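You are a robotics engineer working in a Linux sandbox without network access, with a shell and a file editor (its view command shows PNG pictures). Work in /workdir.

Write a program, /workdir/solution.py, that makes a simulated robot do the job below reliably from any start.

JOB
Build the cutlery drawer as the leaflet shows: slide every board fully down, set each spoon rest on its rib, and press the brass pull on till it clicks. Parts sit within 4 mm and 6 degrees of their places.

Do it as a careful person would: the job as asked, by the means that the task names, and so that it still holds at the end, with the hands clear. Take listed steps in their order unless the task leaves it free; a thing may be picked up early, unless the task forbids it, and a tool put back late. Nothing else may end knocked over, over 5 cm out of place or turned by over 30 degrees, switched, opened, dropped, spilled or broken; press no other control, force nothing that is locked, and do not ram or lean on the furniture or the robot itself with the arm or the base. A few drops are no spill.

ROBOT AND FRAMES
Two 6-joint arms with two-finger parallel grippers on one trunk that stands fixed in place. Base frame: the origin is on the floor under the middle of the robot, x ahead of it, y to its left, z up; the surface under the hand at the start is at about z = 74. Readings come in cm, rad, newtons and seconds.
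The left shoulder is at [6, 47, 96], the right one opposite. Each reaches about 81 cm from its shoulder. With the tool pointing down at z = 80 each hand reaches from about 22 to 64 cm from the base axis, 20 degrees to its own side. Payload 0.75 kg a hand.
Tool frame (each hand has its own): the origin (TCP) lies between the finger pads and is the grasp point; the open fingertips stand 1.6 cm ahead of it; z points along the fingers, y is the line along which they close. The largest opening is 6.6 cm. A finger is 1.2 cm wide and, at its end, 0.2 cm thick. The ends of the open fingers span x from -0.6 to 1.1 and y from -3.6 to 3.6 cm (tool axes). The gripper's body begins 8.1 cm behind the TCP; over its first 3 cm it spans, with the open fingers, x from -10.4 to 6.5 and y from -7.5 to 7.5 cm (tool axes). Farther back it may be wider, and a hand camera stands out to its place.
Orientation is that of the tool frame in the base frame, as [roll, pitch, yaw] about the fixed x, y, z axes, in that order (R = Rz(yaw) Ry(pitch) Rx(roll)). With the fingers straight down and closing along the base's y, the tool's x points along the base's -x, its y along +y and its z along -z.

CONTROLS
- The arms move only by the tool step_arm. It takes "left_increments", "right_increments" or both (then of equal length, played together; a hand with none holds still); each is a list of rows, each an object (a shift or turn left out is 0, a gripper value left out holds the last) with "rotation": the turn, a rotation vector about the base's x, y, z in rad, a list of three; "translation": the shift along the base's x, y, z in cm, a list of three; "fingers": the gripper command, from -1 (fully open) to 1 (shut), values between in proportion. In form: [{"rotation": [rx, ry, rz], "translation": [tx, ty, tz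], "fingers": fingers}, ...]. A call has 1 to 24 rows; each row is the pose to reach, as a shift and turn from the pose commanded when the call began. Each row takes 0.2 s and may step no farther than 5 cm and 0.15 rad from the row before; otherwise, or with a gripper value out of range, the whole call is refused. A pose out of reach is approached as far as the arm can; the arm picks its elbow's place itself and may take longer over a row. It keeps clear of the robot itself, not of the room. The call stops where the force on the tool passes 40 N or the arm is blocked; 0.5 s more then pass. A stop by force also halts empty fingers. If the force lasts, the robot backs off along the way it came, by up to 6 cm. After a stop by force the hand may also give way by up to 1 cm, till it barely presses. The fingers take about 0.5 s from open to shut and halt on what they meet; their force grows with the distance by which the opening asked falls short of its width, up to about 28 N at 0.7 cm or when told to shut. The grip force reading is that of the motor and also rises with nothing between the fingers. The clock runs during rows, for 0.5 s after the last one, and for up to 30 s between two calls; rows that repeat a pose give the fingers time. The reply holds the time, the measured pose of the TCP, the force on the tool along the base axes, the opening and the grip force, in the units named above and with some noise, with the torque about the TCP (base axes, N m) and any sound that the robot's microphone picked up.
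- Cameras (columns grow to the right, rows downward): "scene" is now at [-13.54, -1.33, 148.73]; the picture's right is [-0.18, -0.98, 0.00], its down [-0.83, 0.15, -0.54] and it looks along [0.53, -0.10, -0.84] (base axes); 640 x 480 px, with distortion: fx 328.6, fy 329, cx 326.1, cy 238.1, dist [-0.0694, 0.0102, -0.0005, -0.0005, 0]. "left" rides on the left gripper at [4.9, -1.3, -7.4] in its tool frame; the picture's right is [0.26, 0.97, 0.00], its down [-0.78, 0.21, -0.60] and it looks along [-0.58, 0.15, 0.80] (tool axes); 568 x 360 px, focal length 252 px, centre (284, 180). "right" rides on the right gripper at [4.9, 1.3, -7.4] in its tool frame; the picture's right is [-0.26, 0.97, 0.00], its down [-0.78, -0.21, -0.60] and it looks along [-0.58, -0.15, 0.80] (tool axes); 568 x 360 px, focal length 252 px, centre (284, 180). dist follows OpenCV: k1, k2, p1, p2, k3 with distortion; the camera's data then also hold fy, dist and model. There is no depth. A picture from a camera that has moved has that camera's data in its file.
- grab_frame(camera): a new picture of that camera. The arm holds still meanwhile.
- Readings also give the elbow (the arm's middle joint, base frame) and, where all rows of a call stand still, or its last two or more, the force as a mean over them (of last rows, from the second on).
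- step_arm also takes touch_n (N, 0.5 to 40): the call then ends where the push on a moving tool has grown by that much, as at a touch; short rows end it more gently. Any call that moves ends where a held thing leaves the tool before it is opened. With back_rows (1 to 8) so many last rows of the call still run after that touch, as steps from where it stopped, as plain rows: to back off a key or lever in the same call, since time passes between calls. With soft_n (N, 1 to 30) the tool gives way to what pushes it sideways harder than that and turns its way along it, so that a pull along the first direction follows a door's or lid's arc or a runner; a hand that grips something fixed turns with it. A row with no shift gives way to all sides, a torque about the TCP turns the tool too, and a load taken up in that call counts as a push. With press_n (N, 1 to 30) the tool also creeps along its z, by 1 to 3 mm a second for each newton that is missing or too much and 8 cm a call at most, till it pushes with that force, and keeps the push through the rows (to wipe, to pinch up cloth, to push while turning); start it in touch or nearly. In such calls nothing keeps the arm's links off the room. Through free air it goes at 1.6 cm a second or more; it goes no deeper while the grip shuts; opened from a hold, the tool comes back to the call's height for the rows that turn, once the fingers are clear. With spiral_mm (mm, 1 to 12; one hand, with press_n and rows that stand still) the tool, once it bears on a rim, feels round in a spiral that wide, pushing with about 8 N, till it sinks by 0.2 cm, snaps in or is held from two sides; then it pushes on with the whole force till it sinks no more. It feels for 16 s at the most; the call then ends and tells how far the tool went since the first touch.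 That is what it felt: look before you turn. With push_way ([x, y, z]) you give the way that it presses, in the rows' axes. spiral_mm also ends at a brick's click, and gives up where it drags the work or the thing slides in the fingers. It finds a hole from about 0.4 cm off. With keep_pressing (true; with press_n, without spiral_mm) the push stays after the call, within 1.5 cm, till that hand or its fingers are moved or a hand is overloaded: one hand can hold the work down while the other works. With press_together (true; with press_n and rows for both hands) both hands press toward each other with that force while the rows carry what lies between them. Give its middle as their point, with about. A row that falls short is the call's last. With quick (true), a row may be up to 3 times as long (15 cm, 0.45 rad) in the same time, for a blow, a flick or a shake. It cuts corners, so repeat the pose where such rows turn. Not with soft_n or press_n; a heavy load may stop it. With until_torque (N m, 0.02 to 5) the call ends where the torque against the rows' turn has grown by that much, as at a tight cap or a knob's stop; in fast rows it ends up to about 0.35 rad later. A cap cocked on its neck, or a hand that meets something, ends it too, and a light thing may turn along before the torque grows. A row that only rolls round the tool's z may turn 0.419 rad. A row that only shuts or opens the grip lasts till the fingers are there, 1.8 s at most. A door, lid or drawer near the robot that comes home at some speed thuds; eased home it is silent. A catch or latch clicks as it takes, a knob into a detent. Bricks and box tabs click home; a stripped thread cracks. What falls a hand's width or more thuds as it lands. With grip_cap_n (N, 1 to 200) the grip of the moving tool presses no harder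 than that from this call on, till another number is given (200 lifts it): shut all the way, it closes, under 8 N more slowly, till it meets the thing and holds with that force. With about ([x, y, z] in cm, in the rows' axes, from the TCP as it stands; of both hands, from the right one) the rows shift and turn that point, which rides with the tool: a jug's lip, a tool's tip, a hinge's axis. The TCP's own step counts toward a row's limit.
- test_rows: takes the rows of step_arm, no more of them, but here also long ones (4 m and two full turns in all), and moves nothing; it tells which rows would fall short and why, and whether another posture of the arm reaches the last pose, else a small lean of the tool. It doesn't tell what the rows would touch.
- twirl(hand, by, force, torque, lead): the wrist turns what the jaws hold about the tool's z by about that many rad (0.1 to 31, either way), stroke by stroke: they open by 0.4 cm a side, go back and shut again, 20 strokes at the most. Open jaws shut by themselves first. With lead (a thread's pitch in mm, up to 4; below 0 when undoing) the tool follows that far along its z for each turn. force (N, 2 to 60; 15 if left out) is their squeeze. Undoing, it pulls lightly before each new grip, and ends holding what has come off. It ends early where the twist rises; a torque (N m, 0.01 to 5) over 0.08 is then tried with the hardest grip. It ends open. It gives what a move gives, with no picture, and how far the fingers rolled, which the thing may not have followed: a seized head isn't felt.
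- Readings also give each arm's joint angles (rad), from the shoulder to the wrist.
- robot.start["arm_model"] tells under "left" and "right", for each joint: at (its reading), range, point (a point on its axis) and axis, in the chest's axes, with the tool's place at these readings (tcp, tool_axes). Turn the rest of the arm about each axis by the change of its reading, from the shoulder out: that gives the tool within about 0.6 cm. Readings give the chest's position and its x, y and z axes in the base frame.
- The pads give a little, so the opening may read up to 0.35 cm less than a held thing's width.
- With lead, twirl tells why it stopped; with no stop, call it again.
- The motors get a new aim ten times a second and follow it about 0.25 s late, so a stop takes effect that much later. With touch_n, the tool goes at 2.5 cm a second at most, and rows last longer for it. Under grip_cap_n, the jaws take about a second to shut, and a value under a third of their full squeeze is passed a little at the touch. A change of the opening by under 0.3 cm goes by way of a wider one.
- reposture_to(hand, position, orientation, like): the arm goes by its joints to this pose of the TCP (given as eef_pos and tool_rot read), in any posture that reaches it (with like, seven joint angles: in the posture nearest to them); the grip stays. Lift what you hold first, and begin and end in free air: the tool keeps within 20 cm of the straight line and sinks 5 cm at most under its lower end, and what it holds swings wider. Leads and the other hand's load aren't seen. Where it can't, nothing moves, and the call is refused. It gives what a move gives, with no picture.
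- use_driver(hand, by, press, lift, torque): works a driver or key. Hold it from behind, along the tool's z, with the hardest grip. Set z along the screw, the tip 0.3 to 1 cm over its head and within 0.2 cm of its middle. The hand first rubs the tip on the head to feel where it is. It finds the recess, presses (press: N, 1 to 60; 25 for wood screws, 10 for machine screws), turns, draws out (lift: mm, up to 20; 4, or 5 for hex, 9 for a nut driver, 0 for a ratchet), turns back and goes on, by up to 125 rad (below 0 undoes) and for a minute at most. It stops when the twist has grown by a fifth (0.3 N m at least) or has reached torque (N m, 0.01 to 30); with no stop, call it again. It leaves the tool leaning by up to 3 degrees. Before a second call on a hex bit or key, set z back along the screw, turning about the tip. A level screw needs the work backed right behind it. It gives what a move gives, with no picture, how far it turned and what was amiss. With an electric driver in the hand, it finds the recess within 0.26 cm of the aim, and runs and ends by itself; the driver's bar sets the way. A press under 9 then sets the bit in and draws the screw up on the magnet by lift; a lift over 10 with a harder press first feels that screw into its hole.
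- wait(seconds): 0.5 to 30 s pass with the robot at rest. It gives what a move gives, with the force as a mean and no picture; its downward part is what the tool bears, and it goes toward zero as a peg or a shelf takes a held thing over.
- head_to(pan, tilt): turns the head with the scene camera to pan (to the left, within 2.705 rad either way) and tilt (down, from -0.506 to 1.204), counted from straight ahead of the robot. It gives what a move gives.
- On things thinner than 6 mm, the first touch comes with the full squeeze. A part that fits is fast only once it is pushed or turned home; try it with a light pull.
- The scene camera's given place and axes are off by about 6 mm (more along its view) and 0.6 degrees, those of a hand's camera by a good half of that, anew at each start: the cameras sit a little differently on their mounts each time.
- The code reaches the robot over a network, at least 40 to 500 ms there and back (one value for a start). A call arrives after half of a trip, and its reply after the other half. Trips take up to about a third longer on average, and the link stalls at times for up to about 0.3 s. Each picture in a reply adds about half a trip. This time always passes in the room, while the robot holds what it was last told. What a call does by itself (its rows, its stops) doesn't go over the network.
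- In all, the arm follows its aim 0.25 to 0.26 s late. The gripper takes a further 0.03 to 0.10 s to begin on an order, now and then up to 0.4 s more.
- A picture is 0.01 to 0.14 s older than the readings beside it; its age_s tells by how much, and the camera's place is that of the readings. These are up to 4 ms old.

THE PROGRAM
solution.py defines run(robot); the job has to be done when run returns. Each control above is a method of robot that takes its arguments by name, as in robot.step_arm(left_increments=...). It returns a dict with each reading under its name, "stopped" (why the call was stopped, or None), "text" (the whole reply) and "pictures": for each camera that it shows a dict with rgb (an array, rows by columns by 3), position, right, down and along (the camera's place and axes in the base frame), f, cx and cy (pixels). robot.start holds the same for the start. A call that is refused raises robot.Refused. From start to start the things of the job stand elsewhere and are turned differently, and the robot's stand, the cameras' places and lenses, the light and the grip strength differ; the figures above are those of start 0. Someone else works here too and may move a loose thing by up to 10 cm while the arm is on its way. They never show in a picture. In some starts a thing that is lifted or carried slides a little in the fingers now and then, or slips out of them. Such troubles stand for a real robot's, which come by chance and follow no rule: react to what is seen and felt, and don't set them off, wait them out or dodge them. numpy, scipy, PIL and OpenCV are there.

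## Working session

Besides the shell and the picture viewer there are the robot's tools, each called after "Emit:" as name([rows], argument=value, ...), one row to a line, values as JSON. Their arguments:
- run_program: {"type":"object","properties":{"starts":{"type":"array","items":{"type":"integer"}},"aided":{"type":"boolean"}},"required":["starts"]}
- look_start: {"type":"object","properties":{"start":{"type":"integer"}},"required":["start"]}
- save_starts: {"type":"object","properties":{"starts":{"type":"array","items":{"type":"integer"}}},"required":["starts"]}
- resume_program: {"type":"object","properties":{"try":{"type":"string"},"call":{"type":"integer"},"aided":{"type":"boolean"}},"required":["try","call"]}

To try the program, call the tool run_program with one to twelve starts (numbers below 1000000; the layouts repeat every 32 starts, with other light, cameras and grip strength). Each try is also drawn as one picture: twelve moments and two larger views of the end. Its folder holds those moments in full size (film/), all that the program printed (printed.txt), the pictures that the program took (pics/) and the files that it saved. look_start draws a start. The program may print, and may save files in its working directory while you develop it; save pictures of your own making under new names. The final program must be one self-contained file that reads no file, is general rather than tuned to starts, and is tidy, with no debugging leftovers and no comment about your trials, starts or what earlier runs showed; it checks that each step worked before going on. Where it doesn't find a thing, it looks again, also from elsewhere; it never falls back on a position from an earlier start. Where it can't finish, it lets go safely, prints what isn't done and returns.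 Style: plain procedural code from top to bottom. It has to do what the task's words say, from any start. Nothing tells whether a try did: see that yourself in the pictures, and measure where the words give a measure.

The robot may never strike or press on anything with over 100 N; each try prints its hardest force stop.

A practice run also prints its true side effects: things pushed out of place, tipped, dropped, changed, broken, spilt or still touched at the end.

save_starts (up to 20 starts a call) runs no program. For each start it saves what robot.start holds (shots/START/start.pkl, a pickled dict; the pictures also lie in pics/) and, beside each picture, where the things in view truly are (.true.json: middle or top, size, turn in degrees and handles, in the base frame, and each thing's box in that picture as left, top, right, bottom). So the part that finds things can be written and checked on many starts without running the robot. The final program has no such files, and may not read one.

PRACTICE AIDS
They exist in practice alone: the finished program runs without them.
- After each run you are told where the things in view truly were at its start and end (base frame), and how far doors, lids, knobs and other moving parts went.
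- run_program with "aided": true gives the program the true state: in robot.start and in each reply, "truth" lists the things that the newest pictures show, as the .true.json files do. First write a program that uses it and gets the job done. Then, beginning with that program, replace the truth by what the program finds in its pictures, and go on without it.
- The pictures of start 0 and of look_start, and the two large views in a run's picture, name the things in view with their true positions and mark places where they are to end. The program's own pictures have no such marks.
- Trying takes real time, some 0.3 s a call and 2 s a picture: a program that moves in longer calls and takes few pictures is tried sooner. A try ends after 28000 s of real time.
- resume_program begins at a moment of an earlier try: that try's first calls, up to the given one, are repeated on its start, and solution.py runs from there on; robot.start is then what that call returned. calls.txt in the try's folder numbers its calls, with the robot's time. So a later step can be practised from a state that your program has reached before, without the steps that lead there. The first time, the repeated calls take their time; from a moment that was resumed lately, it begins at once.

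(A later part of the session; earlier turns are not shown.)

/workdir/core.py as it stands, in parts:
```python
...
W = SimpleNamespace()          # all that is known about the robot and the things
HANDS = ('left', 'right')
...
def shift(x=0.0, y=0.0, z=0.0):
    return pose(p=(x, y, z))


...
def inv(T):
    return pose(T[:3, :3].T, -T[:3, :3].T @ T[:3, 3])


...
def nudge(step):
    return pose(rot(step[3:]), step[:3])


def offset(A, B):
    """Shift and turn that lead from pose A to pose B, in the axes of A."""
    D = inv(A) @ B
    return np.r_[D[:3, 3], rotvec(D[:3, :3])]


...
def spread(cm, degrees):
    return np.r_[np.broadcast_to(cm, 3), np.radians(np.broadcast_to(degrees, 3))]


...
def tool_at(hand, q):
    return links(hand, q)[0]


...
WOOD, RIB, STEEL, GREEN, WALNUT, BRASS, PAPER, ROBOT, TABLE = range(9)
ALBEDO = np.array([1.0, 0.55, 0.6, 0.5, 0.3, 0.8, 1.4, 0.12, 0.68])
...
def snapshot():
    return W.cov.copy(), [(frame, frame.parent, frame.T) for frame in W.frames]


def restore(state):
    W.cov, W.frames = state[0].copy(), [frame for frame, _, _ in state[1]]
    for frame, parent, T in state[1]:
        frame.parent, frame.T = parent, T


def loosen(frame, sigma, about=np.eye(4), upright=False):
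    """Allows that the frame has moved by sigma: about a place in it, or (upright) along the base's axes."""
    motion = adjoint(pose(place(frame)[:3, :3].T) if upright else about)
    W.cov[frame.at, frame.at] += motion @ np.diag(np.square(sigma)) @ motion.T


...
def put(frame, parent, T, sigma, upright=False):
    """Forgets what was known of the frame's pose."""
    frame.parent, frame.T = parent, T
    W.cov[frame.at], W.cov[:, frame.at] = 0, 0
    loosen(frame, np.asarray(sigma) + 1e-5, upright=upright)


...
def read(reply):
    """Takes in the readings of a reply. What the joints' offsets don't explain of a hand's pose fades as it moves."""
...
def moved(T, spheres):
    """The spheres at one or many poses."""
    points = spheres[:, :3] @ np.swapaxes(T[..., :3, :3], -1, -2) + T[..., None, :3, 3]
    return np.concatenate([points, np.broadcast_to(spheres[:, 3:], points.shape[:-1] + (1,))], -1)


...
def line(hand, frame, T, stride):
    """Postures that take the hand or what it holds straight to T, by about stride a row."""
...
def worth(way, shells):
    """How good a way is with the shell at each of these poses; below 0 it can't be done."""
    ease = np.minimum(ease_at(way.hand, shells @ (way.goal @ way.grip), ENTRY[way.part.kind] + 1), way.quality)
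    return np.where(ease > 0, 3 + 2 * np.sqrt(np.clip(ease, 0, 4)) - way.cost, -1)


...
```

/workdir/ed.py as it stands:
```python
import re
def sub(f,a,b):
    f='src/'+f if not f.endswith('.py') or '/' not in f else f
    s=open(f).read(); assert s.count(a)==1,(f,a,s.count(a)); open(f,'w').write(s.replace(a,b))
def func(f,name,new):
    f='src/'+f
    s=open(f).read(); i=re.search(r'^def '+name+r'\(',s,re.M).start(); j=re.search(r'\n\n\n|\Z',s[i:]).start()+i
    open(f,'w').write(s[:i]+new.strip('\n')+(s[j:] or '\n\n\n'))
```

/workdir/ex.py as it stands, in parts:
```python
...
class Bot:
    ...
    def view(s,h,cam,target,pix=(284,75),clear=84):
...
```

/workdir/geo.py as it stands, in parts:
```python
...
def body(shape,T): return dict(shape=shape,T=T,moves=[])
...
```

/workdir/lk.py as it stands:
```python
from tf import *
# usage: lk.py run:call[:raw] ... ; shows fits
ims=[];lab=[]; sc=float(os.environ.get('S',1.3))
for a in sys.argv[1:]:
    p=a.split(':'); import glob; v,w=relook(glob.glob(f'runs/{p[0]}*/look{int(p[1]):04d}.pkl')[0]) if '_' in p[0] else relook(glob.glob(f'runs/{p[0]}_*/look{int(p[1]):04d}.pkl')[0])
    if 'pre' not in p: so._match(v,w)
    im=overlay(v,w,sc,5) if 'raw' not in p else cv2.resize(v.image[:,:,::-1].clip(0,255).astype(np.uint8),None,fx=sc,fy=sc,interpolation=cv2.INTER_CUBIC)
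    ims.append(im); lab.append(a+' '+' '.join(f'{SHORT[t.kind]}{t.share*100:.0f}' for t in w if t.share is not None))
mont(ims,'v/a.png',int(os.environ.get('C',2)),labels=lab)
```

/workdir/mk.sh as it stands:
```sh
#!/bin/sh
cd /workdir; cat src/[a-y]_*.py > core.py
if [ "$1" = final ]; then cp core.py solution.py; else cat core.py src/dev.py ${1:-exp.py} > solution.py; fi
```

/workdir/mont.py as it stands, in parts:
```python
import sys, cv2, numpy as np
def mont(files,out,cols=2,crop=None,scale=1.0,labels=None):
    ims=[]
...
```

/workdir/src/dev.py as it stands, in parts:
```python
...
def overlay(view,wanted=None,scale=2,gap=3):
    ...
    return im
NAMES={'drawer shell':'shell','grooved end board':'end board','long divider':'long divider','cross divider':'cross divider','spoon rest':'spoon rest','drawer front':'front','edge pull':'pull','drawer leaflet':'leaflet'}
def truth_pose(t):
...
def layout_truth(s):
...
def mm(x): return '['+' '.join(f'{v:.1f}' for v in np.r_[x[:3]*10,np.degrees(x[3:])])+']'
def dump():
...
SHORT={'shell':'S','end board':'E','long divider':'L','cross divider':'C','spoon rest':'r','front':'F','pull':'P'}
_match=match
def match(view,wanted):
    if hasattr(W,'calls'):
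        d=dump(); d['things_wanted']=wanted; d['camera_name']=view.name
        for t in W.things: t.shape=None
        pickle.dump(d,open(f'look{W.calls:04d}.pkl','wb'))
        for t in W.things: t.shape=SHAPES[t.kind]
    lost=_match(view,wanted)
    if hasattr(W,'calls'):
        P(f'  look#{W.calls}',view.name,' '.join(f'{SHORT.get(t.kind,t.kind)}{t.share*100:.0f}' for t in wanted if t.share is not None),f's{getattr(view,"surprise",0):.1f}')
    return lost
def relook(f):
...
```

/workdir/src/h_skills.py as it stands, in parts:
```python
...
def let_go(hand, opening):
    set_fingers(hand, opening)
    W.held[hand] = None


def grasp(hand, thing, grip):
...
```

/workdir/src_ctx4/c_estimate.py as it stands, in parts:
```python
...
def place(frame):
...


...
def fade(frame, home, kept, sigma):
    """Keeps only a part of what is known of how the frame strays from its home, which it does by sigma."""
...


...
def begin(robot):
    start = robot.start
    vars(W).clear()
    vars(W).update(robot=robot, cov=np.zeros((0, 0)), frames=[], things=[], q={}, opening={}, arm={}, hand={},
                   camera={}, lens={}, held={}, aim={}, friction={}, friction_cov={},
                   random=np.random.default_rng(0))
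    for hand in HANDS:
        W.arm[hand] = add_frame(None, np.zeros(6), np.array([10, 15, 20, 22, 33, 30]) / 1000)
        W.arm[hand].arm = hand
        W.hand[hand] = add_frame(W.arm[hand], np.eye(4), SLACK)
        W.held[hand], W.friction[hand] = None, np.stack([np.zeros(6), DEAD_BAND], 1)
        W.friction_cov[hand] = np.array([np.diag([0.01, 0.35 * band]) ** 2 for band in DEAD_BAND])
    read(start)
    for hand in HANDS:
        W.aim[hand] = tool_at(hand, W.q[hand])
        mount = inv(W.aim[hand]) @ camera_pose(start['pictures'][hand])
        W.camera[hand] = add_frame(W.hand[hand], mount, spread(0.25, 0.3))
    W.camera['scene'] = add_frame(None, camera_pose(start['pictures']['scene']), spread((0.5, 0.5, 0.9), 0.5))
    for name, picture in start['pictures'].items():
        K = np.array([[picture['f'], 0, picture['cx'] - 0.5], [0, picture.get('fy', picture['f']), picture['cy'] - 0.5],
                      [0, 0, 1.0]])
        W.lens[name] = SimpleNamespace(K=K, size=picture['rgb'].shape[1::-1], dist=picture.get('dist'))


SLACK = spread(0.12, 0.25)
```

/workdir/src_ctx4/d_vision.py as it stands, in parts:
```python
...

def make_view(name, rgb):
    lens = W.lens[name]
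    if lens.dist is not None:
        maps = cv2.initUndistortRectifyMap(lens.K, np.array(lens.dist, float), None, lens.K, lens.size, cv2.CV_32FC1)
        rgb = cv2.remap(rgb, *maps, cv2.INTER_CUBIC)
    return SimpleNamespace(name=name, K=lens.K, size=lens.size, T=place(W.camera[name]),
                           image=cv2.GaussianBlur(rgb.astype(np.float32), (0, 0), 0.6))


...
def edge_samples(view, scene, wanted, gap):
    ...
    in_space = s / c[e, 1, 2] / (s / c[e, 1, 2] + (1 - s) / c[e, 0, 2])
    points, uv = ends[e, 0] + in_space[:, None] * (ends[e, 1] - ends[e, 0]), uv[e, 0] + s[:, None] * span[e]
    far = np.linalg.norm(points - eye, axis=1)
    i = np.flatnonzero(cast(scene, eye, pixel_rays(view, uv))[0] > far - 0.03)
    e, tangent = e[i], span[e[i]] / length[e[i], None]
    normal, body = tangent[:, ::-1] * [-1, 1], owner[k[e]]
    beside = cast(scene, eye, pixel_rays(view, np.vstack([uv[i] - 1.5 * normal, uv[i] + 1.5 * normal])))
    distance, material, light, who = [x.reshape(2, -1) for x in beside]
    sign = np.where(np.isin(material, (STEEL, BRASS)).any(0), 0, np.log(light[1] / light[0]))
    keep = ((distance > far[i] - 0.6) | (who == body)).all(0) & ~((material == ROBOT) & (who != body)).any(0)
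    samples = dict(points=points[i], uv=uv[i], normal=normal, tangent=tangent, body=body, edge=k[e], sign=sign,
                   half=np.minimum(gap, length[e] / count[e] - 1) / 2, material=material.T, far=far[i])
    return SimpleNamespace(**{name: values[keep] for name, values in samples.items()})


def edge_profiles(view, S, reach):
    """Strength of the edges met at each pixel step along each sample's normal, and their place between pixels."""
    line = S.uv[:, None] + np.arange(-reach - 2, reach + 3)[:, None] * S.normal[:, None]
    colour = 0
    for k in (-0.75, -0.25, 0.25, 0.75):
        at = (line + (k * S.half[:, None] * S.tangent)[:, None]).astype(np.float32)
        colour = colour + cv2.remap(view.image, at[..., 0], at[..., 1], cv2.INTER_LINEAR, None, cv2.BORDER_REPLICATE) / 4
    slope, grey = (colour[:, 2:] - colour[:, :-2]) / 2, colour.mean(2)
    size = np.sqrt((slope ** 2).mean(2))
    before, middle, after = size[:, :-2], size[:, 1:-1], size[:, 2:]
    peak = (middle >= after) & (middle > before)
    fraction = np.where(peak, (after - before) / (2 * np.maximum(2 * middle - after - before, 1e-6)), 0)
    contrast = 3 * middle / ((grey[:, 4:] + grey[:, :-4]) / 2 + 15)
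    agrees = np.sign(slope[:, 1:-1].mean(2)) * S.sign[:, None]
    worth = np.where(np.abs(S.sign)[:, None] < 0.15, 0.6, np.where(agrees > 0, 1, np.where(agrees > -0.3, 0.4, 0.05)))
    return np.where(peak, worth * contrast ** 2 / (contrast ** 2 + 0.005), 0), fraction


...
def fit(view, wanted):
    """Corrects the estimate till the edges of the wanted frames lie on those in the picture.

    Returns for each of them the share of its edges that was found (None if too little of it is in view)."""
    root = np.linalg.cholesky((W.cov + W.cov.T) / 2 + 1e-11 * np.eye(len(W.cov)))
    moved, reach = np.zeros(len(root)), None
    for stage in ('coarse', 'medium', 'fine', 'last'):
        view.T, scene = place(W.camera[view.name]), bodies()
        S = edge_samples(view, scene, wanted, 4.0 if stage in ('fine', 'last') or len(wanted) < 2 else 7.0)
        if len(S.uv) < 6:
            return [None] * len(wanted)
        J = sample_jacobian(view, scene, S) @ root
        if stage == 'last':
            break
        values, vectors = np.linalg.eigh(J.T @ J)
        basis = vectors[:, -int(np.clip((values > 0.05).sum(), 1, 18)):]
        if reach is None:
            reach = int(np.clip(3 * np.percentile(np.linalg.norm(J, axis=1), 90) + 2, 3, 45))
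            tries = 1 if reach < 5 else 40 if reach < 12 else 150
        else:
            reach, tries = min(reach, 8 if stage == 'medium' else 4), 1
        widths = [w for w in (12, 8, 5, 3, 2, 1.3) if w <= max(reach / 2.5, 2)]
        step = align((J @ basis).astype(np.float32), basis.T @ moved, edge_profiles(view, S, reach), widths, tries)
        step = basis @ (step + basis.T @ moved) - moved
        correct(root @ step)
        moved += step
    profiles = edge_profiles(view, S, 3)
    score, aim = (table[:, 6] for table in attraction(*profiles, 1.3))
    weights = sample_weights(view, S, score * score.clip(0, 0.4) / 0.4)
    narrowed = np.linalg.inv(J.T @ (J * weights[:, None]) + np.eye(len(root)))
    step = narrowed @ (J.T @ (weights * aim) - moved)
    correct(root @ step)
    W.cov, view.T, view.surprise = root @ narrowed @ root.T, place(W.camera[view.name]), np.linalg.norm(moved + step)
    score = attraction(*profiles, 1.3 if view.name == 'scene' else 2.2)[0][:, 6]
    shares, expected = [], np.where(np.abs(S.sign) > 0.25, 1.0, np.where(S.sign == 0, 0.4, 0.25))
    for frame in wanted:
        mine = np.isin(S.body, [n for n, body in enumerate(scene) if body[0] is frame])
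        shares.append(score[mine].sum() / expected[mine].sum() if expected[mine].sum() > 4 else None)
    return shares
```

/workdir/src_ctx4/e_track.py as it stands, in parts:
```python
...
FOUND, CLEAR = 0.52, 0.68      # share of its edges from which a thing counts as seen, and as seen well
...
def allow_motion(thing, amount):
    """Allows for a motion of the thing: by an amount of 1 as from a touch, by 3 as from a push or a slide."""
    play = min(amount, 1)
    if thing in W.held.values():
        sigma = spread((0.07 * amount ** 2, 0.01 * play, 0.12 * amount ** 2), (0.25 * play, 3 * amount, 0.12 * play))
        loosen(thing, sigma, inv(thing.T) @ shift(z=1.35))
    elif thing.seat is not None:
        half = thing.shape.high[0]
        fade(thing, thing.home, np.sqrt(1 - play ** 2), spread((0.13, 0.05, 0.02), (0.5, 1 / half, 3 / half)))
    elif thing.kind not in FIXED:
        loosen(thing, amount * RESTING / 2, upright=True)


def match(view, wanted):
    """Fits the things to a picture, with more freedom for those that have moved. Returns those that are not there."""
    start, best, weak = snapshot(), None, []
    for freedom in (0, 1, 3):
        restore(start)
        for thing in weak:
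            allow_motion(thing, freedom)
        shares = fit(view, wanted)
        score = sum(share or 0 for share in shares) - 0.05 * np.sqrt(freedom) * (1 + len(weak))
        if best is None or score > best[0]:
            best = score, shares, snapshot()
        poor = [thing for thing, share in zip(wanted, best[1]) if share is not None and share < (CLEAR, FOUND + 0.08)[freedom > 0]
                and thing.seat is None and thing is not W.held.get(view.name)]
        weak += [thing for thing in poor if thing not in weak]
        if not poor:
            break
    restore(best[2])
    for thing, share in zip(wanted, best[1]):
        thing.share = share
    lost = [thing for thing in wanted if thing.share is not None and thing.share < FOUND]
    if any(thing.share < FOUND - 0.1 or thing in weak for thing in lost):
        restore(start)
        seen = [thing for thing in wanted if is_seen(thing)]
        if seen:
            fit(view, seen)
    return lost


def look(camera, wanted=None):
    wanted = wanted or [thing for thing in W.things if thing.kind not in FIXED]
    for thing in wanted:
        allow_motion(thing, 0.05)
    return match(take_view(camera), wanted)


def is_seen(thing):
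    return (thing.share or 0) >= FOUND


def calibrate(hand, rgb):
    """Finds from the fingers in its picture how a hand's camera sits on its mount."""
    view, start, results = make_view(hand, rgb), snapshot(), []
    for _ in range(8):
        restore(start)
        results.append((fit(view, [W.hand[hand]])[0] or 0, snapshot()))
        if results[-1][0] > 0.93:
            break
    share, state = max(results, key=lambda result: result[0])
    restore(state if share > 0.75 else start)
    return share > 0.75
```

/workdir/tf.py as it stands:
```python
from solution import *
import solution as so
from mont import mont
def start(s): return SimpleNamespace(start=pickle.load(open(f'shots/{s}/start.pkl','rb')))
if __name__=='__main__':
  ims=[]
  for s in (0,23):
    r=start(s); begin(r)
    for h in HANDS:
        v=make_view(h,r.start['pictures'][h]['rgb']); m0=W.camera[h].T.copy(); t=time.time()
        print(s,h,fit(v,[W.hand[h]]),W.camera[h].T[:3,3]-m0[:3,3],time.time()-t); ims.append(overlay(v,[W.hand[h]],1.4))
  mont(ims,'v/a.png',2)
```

View /workdir/v/a.png

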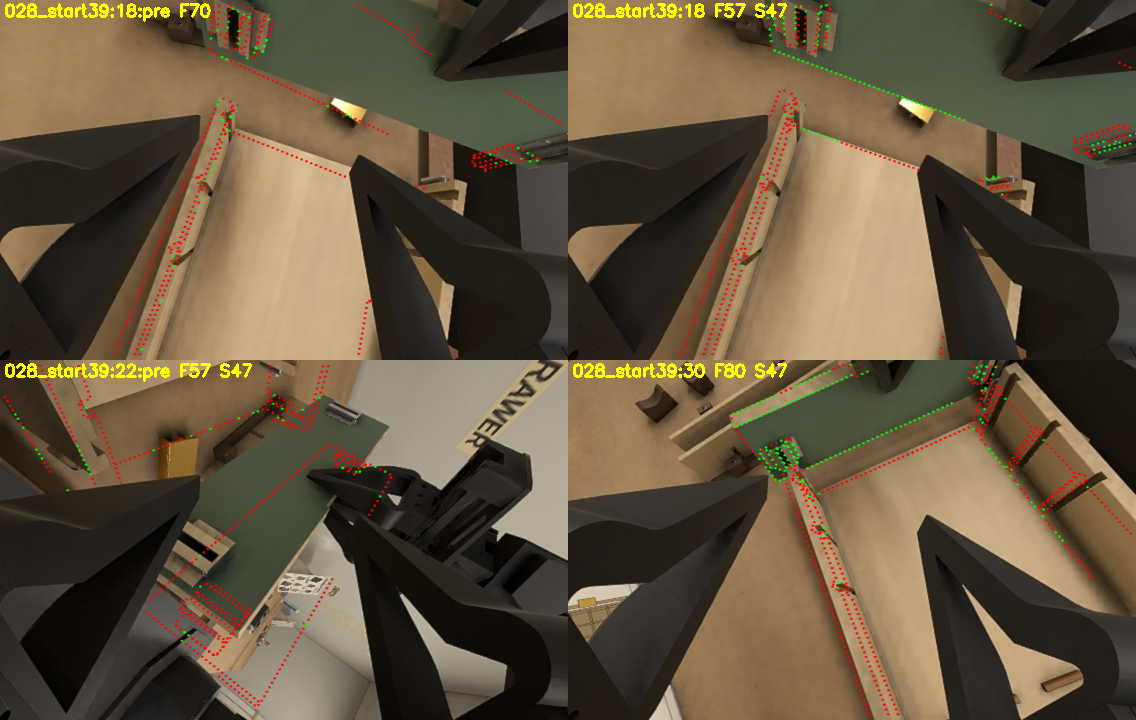

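```bash
cd /workdir; python - <<'E'
from ed import *
sub('c_estimate.py',"np.array([10, 15, 20, 22, 33, 30]) / 1000)","JOINT_OFFSETS)")
sub('c_estimate.py',"SLACK = spread(0.12, 0.25)\n","JOINT_OFFSETS = np.array([14, 18, 24, 34, 38, 38]) / 1000\nSLACK = spread(0.12, 0.25)\n")
func('d_vision.py','make_view','''
def soft(x):
    return np.clip(0.5 + x, 0, 1)


def tints(image):
    """For each pixel and material, how much its colour speaks for that; colours count against the table's."""
    log = np.log(image + 4)
    red, yellow, light = log[..., 0] - log[..., 1], log[..., 1] - log[..., 2], log.mean(2)
    woody = np.hypot(red - 0.2, yellow - 0.33) < 0.13
    woody |= woody.mean() < 0.02
    red, yellow, light = [x - np.median(x[woody]) for x in (red, yellow, light)]
    like = np.full(image.shape[:2] + (len(ALBEDO),), 0.5, np.float32)
    like[..., BRASS] = np.maximum(soft((yellow - 0.2) / 0.2), soft((light - 0.5) / 0.25))
    like[..., GREEN] = soft((-0.19 - red) / 0.14) * soft((yellow - red - 0.07) / 0.14)
    like[..., PAPER] = soft((-0.14 - yellow) / 0.1) * soft((light + 0.1) / 0.3)
    like[..., TABLE] = soft((0.16 - np.hypot(red, yellow)) / 0.12)
    like[..., WALNUT] = soft((red + 0.06) / 0.1) * soft((-0.42 - light) / 0.4)
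    like[..., WOOD] = like[..., TABLE] * soft((-0.015 - red - yellow) / 0.12) * soft((light + 0.6) / 0.3)
    return like


def make_view(name, rgb):
    lens = W.lens[name]
    if lens.dist is not None:
        maps = cv2.initUndistortRectifyMap(lens.K, np.array(lens.dist, float), None, lens.K, lens.size, cv2.CV_32FC1)
        rgb = cv2.remap(rgb, *maps, cv2.INTER_CUBIC)
    image = cv2.GaussianBlur(rgb.astype(np.float32), (0, 0), 0.6)
    return SimpleNamespace(name=name, K=lens.K, size=lens.size, T=place(W.camera[name]), image=image, like=tints(image))
''')
sub('d_vision.py','''    return np.where(peak, worth * contrast ** 2 / (contrast ** 2 + 0.005), 0), fraction
''','''    for material in (BRASS, GREEN):
        i = np.flatnonzero((S.material == material).any(1))
        if len(i):
            like = cv2.remap(view.like[..., material], *line[i].astype(np.float32).transpose(2, 0, 1), cv2.INTER_LINEAR)
            like, inside = np.stack([like[:, :-4], like[:, 4:]]), (S.material[i] == material).T[..., None]
            worth[i] = 0.2 + 0.8 * np.clip(2 * np.where(inside, like, 1).min(0) - 1.4 * np.where(inside, 0, like).max(0), 0, 1)
    return np.where(peak, worth * contrast ** 2 / (contrast ** 2 + 0.005), 0), fraction
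''')
sub('d_vision.py','''    sign = np.where(np.isin(material, (STEEL, BRASS)).any(0), 0, np.log(light[1] / light[0]))
''','''    sign = np.where((material == STEEL).any(0), 0, np.log(light[1] / light[0]))
    sign = np.where(np.isin(material, (BRASS, GREEN)).any(0) & (sign != 0), np.where(material[0] == material[1], 0.1, 1), sign)
''')
sub('d_vision.py',"+ 2, 3, 45))","+ 2, 3, 60))")
sub('d_vision.py',"40 if reach < 12 else 150","40 if reach < 12 else 150 if reach < 35 else 300")
sub('d_vision.py',"for w in (12, 8, 5,","for w in (17, 12, 8, 5,")
E
rm -f v/a.png; cat > t1.py <<'E'
from tf import *
ims=[]
def pic(v):
    L=v.like; im=np.stack([L[...,WALNUT]*.9+L[...,PAPER]*.5+L[...,WOOD]*.4,np.maximum(L[...,GREEN],L[...,BRASS])+L[...,PAPER]*.5+L[...,WOOD]*.4,L[...,BRASS]+L[...,PAPER]*.5+L[...,WOOD]*.9],-1); return (im.clip(0,1)*255).astype(np.uint8)
for s in (2,18,21,25):
    r=start(s); begin(r); v=make_view('scene',r.start['pictures']['scene']['rgb']); y0={2:120,18:20,21:90,25:30}[s]; ims.append(pic(v)[y0:y0+260,36:604])
for c in (107,111):
    v,w=relook(f'runs/028_start39/look{c:04d}.pkl'); ims.append(pic(v))
mont(ims,'v/a.png',2)
E
./mk.sh; python t1.py
```

```text
(no output)
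```

View /workdir/v/a.png

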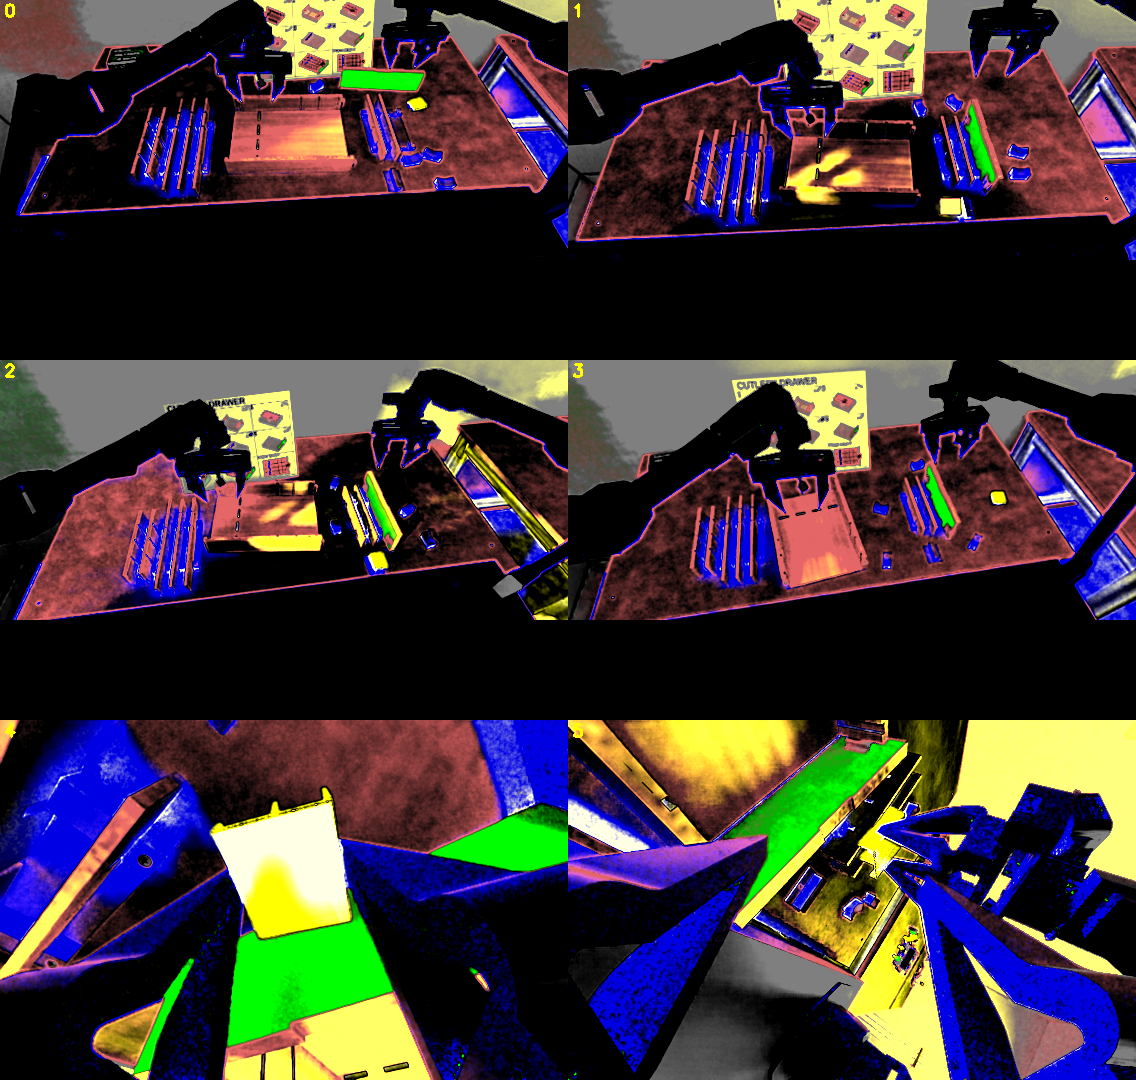

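```bash
cd /workdir; python - <<'E'
from ed import *
func('d_vision.py','tints','''
def tints(image):
    """For each pixel and material, how much its colour speaks for that; colours count against the table's."""
    log = np.log(image + 4)
    red, yellow, light = log[..., 0] - log[..., 1], log[..., 1] - log[..., 2], log.mean(2)
    woody, glare = (np.hypot(red - 0.2, yellow - 0.33) < 0.13) & (light > 4.1), soft((light - 5.35) / 0.15)
    woody |= woody.mean() < 0.02
    red, yellow, light = [x - np.median(x[woody]) for x in (red, yellow, light)]
    like = np.full(image.shape[:2] + (len(ALBEDO),), 0.5, np.float32)
    like[..., BRASS] = np.maximum(soft((yellow - 0.22) / 0.2), glare)
    like[..., GREEN] = soft((-0.19 - red) / 0.14) * soft((yellow - red - 0.07) / 0.14)
    like[..., PAPER] = soft((-0.14 - yellow) / 0.1) * soft((light - 0.1) / 0.3)
    like[..., TABLE] = soft((0.16 - np.hypot(red, yellow)) / 0.12) * soft((light + 0.55) / 0.4)
    like[..., WALNUT] = soft((red + 0.04) / 0.1) * soft((-0.42 - light) / 0.4)
    like[..., WOOD] = np.maximum(like[..., TABLE], glare)
    return like
''')
sub('d_vision.py','''    Returns for each of them the share of its edges that was found (None if too little of it is in view)."""''','''    Returns for each of them the share of its edges that was found (None if too little of it is in view),
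    and a mean of these."""''')
sub('d_vision.py',"            return [None] * len(wanted)\n","            return [None] * len(wanted), 0\n")
s=open('src/d_vision.py').read(); i=s.index("    shares, expected = [], np.where")
open('src/d_vision.py','w').write(s[:i]+'''    expected = np.where(np.abs(S.sign) > 0.25, 1.0, np.where(S.sign == 0, 0.4, 0.3))
    owned = np.array([np.isin(S.body, [n for n, body in enumerate(scene) if body[0] is frame]) for frame in wanted])
    found, due = owned @ score, owned @ expected + 1e-6
    return [a / b if b > 4 else None for a, b in zip(found, due)], np.average(found / due, weights=np.sqrt(due))


''')
func('e_track.py','match','''
def match(view, wanted):
    """Fits the things to a picture, with more freedom where they or the camera have moved. Tells whether it fitted."""
    start, best, weak = snapshot(), None, []
    for freedom, shaken in ((0, False), (1, False), (0, True), (3, False), (3, True)):
        if best and (freedom and not weak or shaken and (best.mean > CLEAR or view.name not in HANDS)):
            continue
        restore(start)
        for thing in weak:
            allow_motion(thing, freedom)
        if shaken:
            at = W.arm[view.name].at
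            W.cov[at, at] += np.diag(JOINT_OFFSETS / 1.5) ** 2
        shares, mean = fit(view, wanted)
        score = sum(share or 0 for share in shares) + mean - 0.05 * np.sqrt(freedom) * (1 + len(weak)) - 0.15 * shaken
        if best is None or score > best.score:
            best = SimpleNamespace(score=score, shares=shares, mean=mean, state=snapshot())
        poor = [thing for thing, share in zip(wanted, best.shares) if thing.seat is None and thing is not W.held.get(view.name)
                and share is not None and share < (FOUND + 0.08 if freedom else CLEAR)]
        weak += [thing for thing in poor if thing not in weak]
        if not poor and best.mean > CLEAR:
            break
    restore(best.state)
    for thing, share in zip(wanted, best.shares):
        thing.share = share
    if any(thing.share is not None and thing.share < FOUND - 0.1 * (thing not in weak) for thing in wanted):
        restore(start)
        seen = [thing for thing in wanted if is_seen(thing)]
        best.mean = fit(view, seen)[1] if seen else 0
    view.mean = best.mean
    if best.mean < FOUND + 0.08:
        restore(start)
        for thing in wanted:
            thing.share = thing.share and min(thing.share, FOUND - 0.01)
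    return best.mean >= FOUND + 0.08
''')
sub('e_track.py',"fit(view, [W.hand[hand]])[0] or 0","fit(view, [W.hand[hand]])[1]")
sub('dev.py',"f's{getattr(view,\"surprise\",0):.1f}')","f's{getattr(view,\"surprise\",0):.1f} m{view.mean*100:.0f}','' if lost else 'REJECT')")
E
./mk.sh; cat > t3.py <<'E'
from tf import *
import glob
for run in sys.argv[1:]:
  ms=[];t0=time.time();odd=[]
  for f in sorted(glob.glob(f'runs/{run}/look*.pkl'))[::int(os.environ.get('K',1))]:
    v,w=relook(f); ok=so._match(v,w); ms.append(v.mean)
    if v.mean<0.7: odd.append(f"{f[-8:-4]}{v.name[0]} {v.mean:.2f} "+' '.join(f'{SHORT[t.kind]}{t.share*100:.0f}' for t in w if t.share is not None))
  print(run,len(ms),np.percentile(ms,[2,10,50,90]),(time.time()-t0)/len(ms)); print('\n'.join(odd[:14]))
E
(K=2 python t3.py 028_start20 028_start36 > o1.txt &  K=2 python t3.py 028_start39 028_start33 028_start0 > o2.txt; wait); cat o1.txt o2.txt
```

```text
028_start20 80 [0.65 0.73 0.84 0.9 ] 1.0714642345905303
0015s 0.64 S64
0023l 0.69 S69
0125l 0.65 L46 S85 E68
0195l 0.61 S127 L44
0396r 0.69 r71 P82
028_start36 15 [0.64 0.72 0.81 0.93] 0.9583890755971273
0021r 0.61 F44 S92
028_start39 25 [0.69 0.71 0.78 0.89] 1.8727253246307374
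0053l 0.69 F91 S53
0092r 0.69 S87 F52
028_start33 17 [0.74 0.77 0.82 0.91] 0.8173863607294419

028_start0 125 [0.59 0.69 0.78 0.88] 0.5053754501342773
0066l 0.61 E52 S83
0074l 0.59 E51 S51
0080l 0.63 S75 E55
0153l 0.66 S49 E66
0237s 0.69 S84 E65 L48
0252s 0.69 S80 E66 L58
0255s 0.69 S80 E67 L62
0261s 0.69 S78 E70 L53
0264s 0.69 S76 E79 L56
0267s 0.70 S76 E80 L55
0305l 0.67 S56 E89 r97
0312l 0.59 S51
0315l 0.58 S51
0340l 0.69 L59 S57 L101
```

```bash
cd /workdir; rm -f v/a.png; S=0.95 C=2 python lk.py 028_start39:18 028_start39:111 028_start0:312 028_start0:74 028_start0:153 028_start36:21
```

```text
(no output)
```

View /workdir/v/a.png

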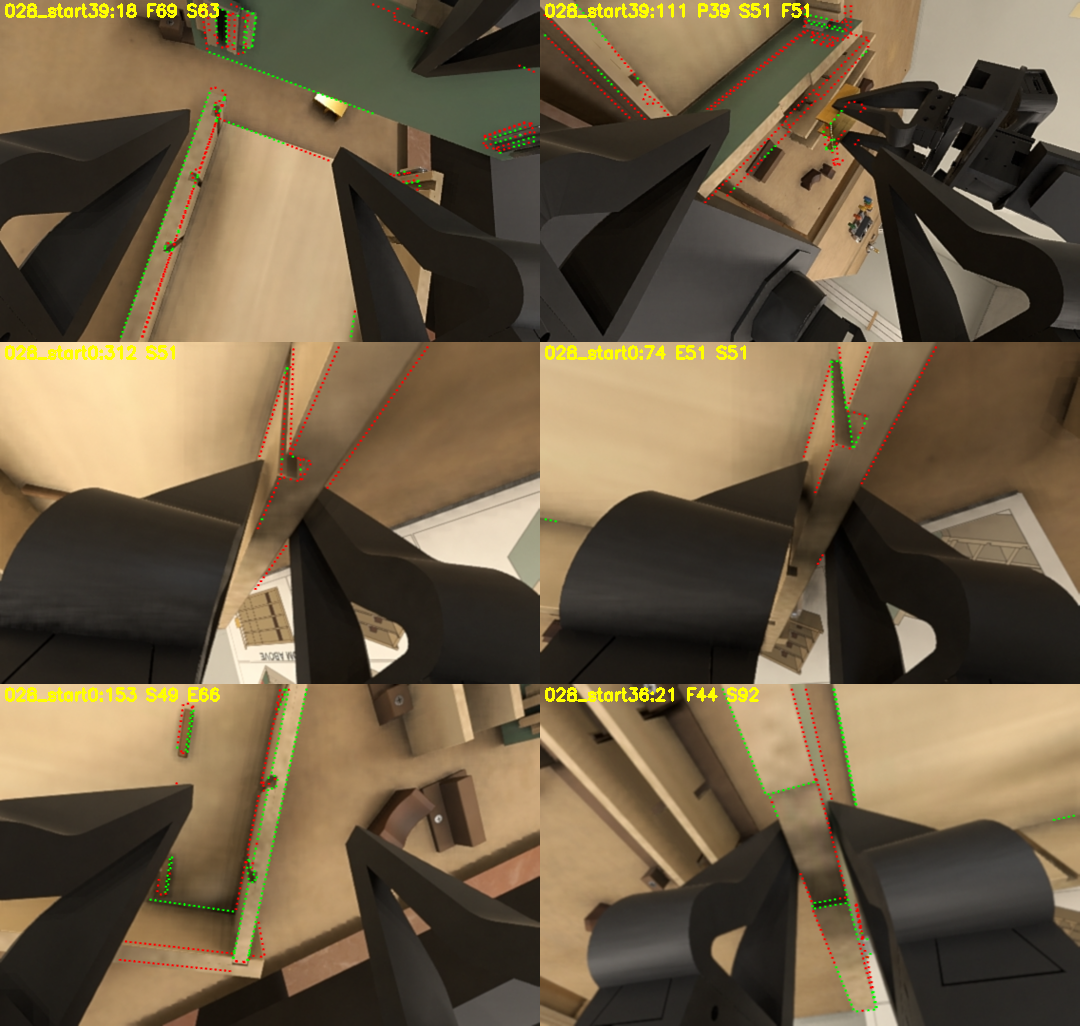

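```bash
cd /workdir; cat > t1.py <<'E'
from tf import *
for run,c in (('028_start39',18),('028_start39',22),('028_start39',26),('028_start39',30),('028_start39',111),('028_start39',116),('028_start0',153)):
  res=[]
  for k in range(8):
    v,w=relook(f'runs/{run}/look{c:04d}.pkl'); W.random=np.random.default_rng(k); h=v.name
    if run[-2:]=='39': put(W.hand[h],W.arm[h],np.eye(4),spread(1.2,2.5)); W.arm[h].T=np.zeros(6); W.cov[W.arm[h].at]=0; W.cov[:,W.arm[h].at]=0
    else: loosen(W.hand[h],spread(.8,1.5))
    for t in w:
        if t in W.held.values(): allow_motion(t,1.2)
    fit(v,w); sh,m=fit(v,w); res.append((m,np.round([s or 0 for s in sh],2),mm(offset(np.eye(4),W.hand[h].T))))
  res.sort(key=lambda r:-r[0]); print(c,W.q[h],[round(r[0],2) for r in res],res[0][1:])
E
python t1.py
```

```text
18 [0.84 0.87 0.88 0.84 0.94 2.05] [np.float64(0.82), np.float64(0.82), np.float64(0.82), np.float64(0.82), np.float64(0.82), np.float64(0.82), np.float64(0.82), np.float64(0.82)] (array([1.07, 0.64]), '[-2.1 5.9 17.9 2.5 -3.7 5.3]')
22 [ 1.52  0.61  1.46 -1.22  0.92  0.38] [np.float64(0.99), np.float64(0.99), np.float64(0.98), np.float64(0.98), np.float64(0.55), np.float64(0.3), np.float64(0.29), np.float64(0.29)] (array([1.  , 0.97]), '[-31.0 -2.5 -13.3 -2.8 -4.7 5.5]')
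26 [0.84 0.7  1.36 1.39 1.03 0.44] [np.float64(0.83), np.float64(0.83), np.float64(0.83), np.float64(0.83), np.float64(0.83), np.float64(0.83), np.float64(0.83), np.float64(0.83)] (array([0.87, 0.81]), '[0.6 19.3 21.8 -5.6 -3.5 4.0]')
30 [0.68 0.93 0.81 1.07 1.29 1.12] [np.float64(0.82), np.float64(0.82), np.float64(0.81), np.float64(0.81), np.float64(0.75), np.float64(0.75), np.float64(0.75), np.float64(0.75)] (array([0.99, 0.72]), '[-8.1 5.9 22.3 -2.1 -6.1 2.4]')
111 [ 1.44  0.46  1.65 -1.11  0.72 -0.  ] [np.float64(0.97), np.float64(0.97), np.float64(0.97), np.float64(0.96), np.float64(0.96), np.float64(0.96), np.float64(0.96), np.float64(0.93)] (array([1.05, 1.02, 0.88]), '[-28.6 3.6 -10.8 -3.2 -3.3 7.0]')
116 [ 1.66  0.99  0.82 -1.09  1.46 -2.76] [np.float64(0.89), np.float64(0.89), np.float64(0.89), np.float64(0.89), np.float64(0.89), np.float64(0.89), np.float64(0.89), np.float64(0.89)] (array([0.94, 0.9 , 0.83]), '[24.3 0.1 -22.3 5.0 6.1 2.8]')
153 [ 1.23  1.06  0.55 -0.23  1.14 -2.47] [np.float64(0.61), np.float64(0.61), np.float64(0.61), np.float64(0.61), np.float64(0.61), np.float64(0.61), np.float64(0.61), np.float64(0.61)] (array([0.56, 0.66, 0.  ]), '[2.4 2.0 -0.0 1.2 1.5 0.4]')
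```

```bash
cd /workdir; cat > t1.py <<'E'
from tf import *
from scipy.optimize import least_squares
D=[]
for c in (18,22,26,30,91,111,116):
  res=[]
  for k in range(4):
    v,w=relook(f'runs/028_start39/look{c:04d}.pkl'); W.random=np.random.default_rng(k); h=v.name
    put(W.hand[h],W.arm[h],np.eye(4),spread(1.5,3)); W.arm[h].T=np.zeros(6); W.cov[W.arm[h].at]=0; W.cov[:,W.arm[h].at]=0
    for t in w:
        if t in W.held.values(): allow_motion(t,1.2)
    fit(v,w); sh,m=fit(v,w); res.append((m,W.q[h],place(W.hand[h])))
  D.append(max(res,key=lambda r:r[0]))
pickle.dump(D,open('d39.pkl','wb'))
def res(x): return np.array([offset(tool_at('left',q+x[:6])@nudge(x[6:12]),T) for m,q,T in D])
for sig in ([1e-4]*6,[.3]*3+[.005]*3):
    r=least_squares(lambda x:np.r_[(res(x)/spread(.15,.3)).ravel(),x[6:]/sig],np.zeros(12)); print((r.x[:6]*1000).round(0),mm(r.x[6:]))
    for (m,q,T),e in zip(D,res(r.x)): print(round(m,2),q,mm(e))
E
python t1.py
```

```text
[  42.    7.   -2. -107.  -43.   -5.] [0.0 -0.0 0.0 0.0 -0.0 0.0]
0.82 [0.84 0.87 0.88 0.84 0.94 2.05] [3.0 -0.8 2.0 -0.0 -0.2 -0.2]
0.99 [ 1.52  0.61  1.46 -1.22  0.92  0.38] [-1.3 1.2 1.2 0.3 1.3 0.1]
0.84 [0.84 0.7  1.36 1.39 1.03 0.44] [2.3 -1.5 3.3 -0.3 -0.5 -0.3]
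0.81 [0.68 0.93 0.81 1.07 1.29 1.12] [1.4 -2.9 1.2 0.2 -0.8 -0.7]
0.83 [0.79 0.65 1.47 1.47 0.77 0.88] [1.6 0.5 -0.9 0.7 -0.5 0.2]
0.97 [ 1.44  0.46  1.65 -1.11  0.72 -0.  ] [-0.0 0.8 -0.7 0.7 0.8 0.4]
0.89 [ 1.66  0.99  0.82 -1.09  1.46 -2.76] [3.9 0.4 -0.6 0.6 -0.4 0.5]
[  42.   11.   -6. -110.  -41.   -4.] [2.1 -0.6 -0.0 0.4 -0.0 0.0]
0.82 [0.84 0.87 0.88 0.84 0.94 2.05] [2.0 -0.1 0.9 -0.3 0.0 -0.2]
0.99 [ 1.52  0.61  1.46 -1.22  0.92  0.38] [-2.9 2.0 0.5 0.1 1.3 0.0]
0.84 [0.84 0.7  1.36 1.39 1.03 0.44] [0.8 -1.7 2.5 -0.5 -0.6 -0.3]
0.81 [0.68 0.93 0.81 1.07 1.29 1.12] [0.5 -2.9 0.4 0.1 -0.7 -0.7]
0.83 [0.79 0.65 1.47 1.47 0.77 0.88] [0.1 0.7 -1.9 0.5 -0.5 0.2]
0.97 [ 1.44  0.46  1.65 -1.11  0.72 -0.  ] [-1.7 1.2 -1.6 0.5 0.8 0.3]
0.89 [ 1.66  0.99  0.82 -1.09  1.46 -2.76] [1.6 0.6 -0.8 0.0 -0.3 0.5]
```

```bash
cd /workdir; rm -f v/a.png; cat > t1.py <<'E'
from tf import *
ims=[]
v,w=relook(f'runs/028_start0/look0153.pkl'); ims.append(overlay(v,w,1.6,6)[:,200:760])
res=[]
for k in range(10):
    v,w=relook(f'runs/028_start0/look0153.pkl'); W.random=np.random.default_rng(k); h=v.name
    loosen(W.hand[h],spread(1.5,3)); fit(v,w); sh,m=fit(v,w); res.append((m,sh,snapshot(),mm(offset(np.eye(4),W.hand[h].T)),overlay(v,w,1.6,6)[:,200:760]))
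r=max(res,key=lambda r:r[0]); print([round(x[0],2) for x in res],r[1],r[3]); ims.append(r[4])
mont(ims,'v/a.png',2)
E
python t1.py; grep -A12 "^\[2[67]" runs/028_start0/log.txt | cut -c1-130 | head -24
```

```text
[np.float64(0.62), np.float64(0.62), np.float64(0.62), np.float64(0.62), np.float64(0.62), np.float64(0.62), np.float64(0.62), np.float64(0.62), np.float64(0.62), np.float64(0.62)] [np.float64(0.5589946136054684), np.float64(0.6622189982974276), None] [2.4 2.1 -0.0 1.2 1.5 0.5]
[27]   look#9 left S72 E85 L66 L71 L74 s3.9
[31]   look#12 left S73 L96 L80 s2.3
[41]   look#18 scene S80 s1.8
[41]   look#19 left S67 s3.1
[44]   look#21 scene S75 s1.9
[44]   look#22 left S66 s3.5
[47]   look#24 scene S81 s1.6
[47]   look#25 left S77 s2.5
[50]   look#27 scene S85 s1.5
[50]   look#28 left S82 s2.9
[53]   look#30 scene S81 s2.0
[53]   look#31 left S81 s3.4
[56]   look#33 scene S80 s1.0
--
[262]   look#137 right E71 S83 E88 s1.7
[262]  slide_down<put_board x 3.8 y 1.5 -2.5 z 41.7 32.3 roll 0.1 inhand 12.0 sh 0.71 [4.4, -18.1, -2.4]
[265]   look#139 left E66 S84 s2.9
[265]   look#140 right E68 S86 E87 s2.7
[265]  slide_down<put_board x 2.7 y 0.4 -1.5 z 1.3 2.0 roll -0.0 inhand 11.4 sh 0.68 [5.4, -18.8, -3.6]
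[268]   look#142 right E72 S82 E88 s4.3
[268]  centre<put_board x 0.8 y 1.5 -0.6 z 6.1 1.0 roll 0.4 inhand 12.1 sh 0.72 [0.3, -3.4, 1.3]
[270]   look#144 right E74 S83 E89 s2.8
[270]  centre<put_board x 1.3 y 1.7 -1.0 z 8.2 2.3 roll 0.5 inhand 12.1 sh 0.74 [-4.6, 10.2, 1.3]
[272]   look#146 right E70 S82 E89 s3.5
```

View /workdir/v/a.png

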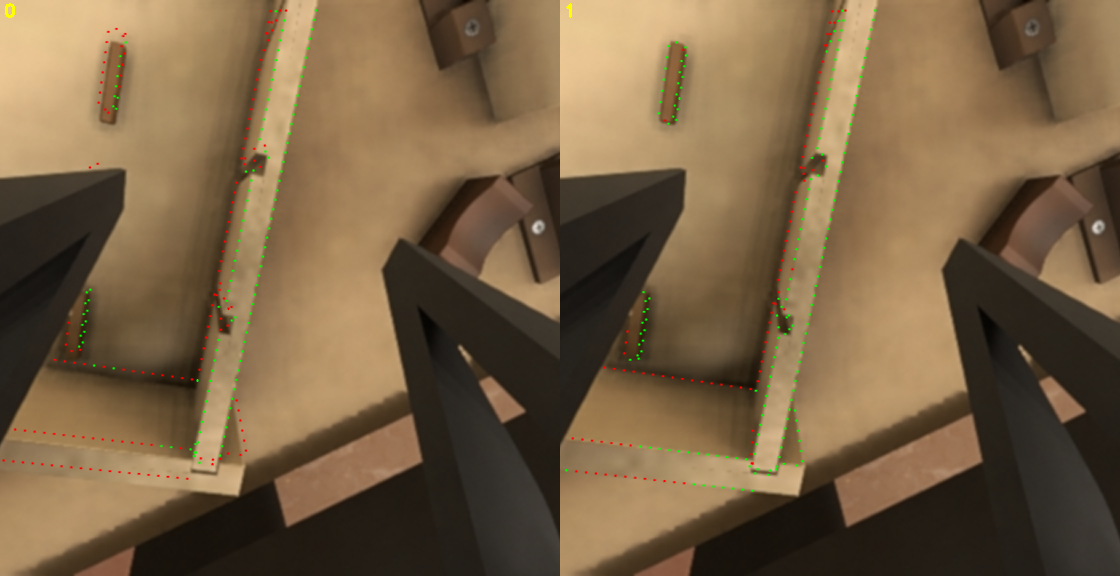

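```bash
cd /workdir
python - <<'E'
from ed import *
sub('c_estimate.py',"np.array([14, 18, 24, 34, 38, 38]) / 1000\nSLACK = spread(0.12, 0.25)","np.array([24, 22, 28, 50, 45, 45]) / 1000\nSLACK = spread(0.14, 0.4)")
sub('e_track.py',"np.diag(JOINT_OFFSETS / 1.5) ** 2","np.diag(JOINT_OFFSETS / 2) ** 2")
sub('e_track.py',"        loosen(thing, sigma, inv(thing.T) @ shift(z=1.35))\n","        loosen(thing, sigma, inv(thing.T) @ shift(z=1.35))\n        loosen(thing.parent, play * spread(0.015, 0.1), shift(z=-15))\n")
sub('h_skills.py',"    W.held[hand] = None\n","    W.held[hand] = None\n    fade(W.hand[hand], np.eye(4), 0.5, SLACK)\n")
from tf import *
for s in (10,17,21,23,29,18,16,2,3,5,12,15,26,30):
    T=layout_truth(s); print(s,[(t['name'][:8],t['centre'],t['yaw'],t['tilt']) for t in T if t['name'] in(('edge pull',) if s in (10,17,21,23,29,18) else ('drawer front','edge pull') if s==16 else ('drawer front',))])
A=[t for s in range(32) for t in layout_truth(s)]
for n in NAMES:
    c=np.array([t['centre']+[t['yaw']] for t in A if t['name']==n]); print(n,len(c),c.min(0),c.max(0))
E
```

```text
10 [('edge pul', [25.5, -33.0, 75.8], -90.0, 4)]
17 [('edge pul', [25.5, -33.0, 75.8], -90.0, 4)]
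21 [('edge pul', [25.5, -33.0, 75.8], -90.0, 4)]
23 [('edge pul', [25.5, -33.0, 75.8], -90.0, 4)]
29 [('edge pul', [25.5, -33.0, 75.8], -90.0, 4)]
18 [('edge pul', [26.2, -28.0, 75.0], 174.0, 22)]
16 [('drawer f', [57.6, -47.0, 76.0], -91.0, 76), ('edge pul', [47.2, -52.4, 74.8], -64.0, 0)]
2 [('drawer f', [61.8, -36.6, 78.2], 173.0, 0)]
3 [('drawer f', [64.0, -42.7, 78.2], -4.0, 0)]
5 [('drawer f', [56.5, -43.0, 78.2], -179.0, 0)]
12 [('drawer f', [35.6, -54.6, 78.2], -87.0, 0)]
15 [('drawer f', [53.1, -49.0, 78.2], 102.0, 0)]
26 [('drawer f', [60.0, -27.7, 78.2], -175.0, 0)]
30 [('drawer f', [46.9, -49.8, 78.4], -178.0, 1)]
drawer shell 32 [  34.8   -9.8   77.5 -180. ] [ 55.1   7.   77.5 180. ]
grooved end board 64 [ 39.5  32.5  77.6 -90. ] [ 49.5  36.5  77.6 -90. ]
long divider 96 [39.5 20.9 77.   0. ] [49.5 28.5 77.   0. ]
cross divider 64 [ 42.5 -33.8  77.  -90. ] [ 52.5 -30.   77.  -90. ]
spoon rest 128 [  22.6  -61.6   75.3 -173. ] [ 69.1 -11.4  75.3 178. ]
drawer front 32 [  35.6  -54.6   76.  -179. ] [ 64.  -27.7  78.8 173. ]
edge pull 32 [  24.2  -60.6   74.8 -165. ] [ 57.6 -13.2  75.8 174. ]
drawer leaflet 17 [  67.9  -14.3   87.3 -100. ] [ 77.    7.7  87.3 -81. ]
```

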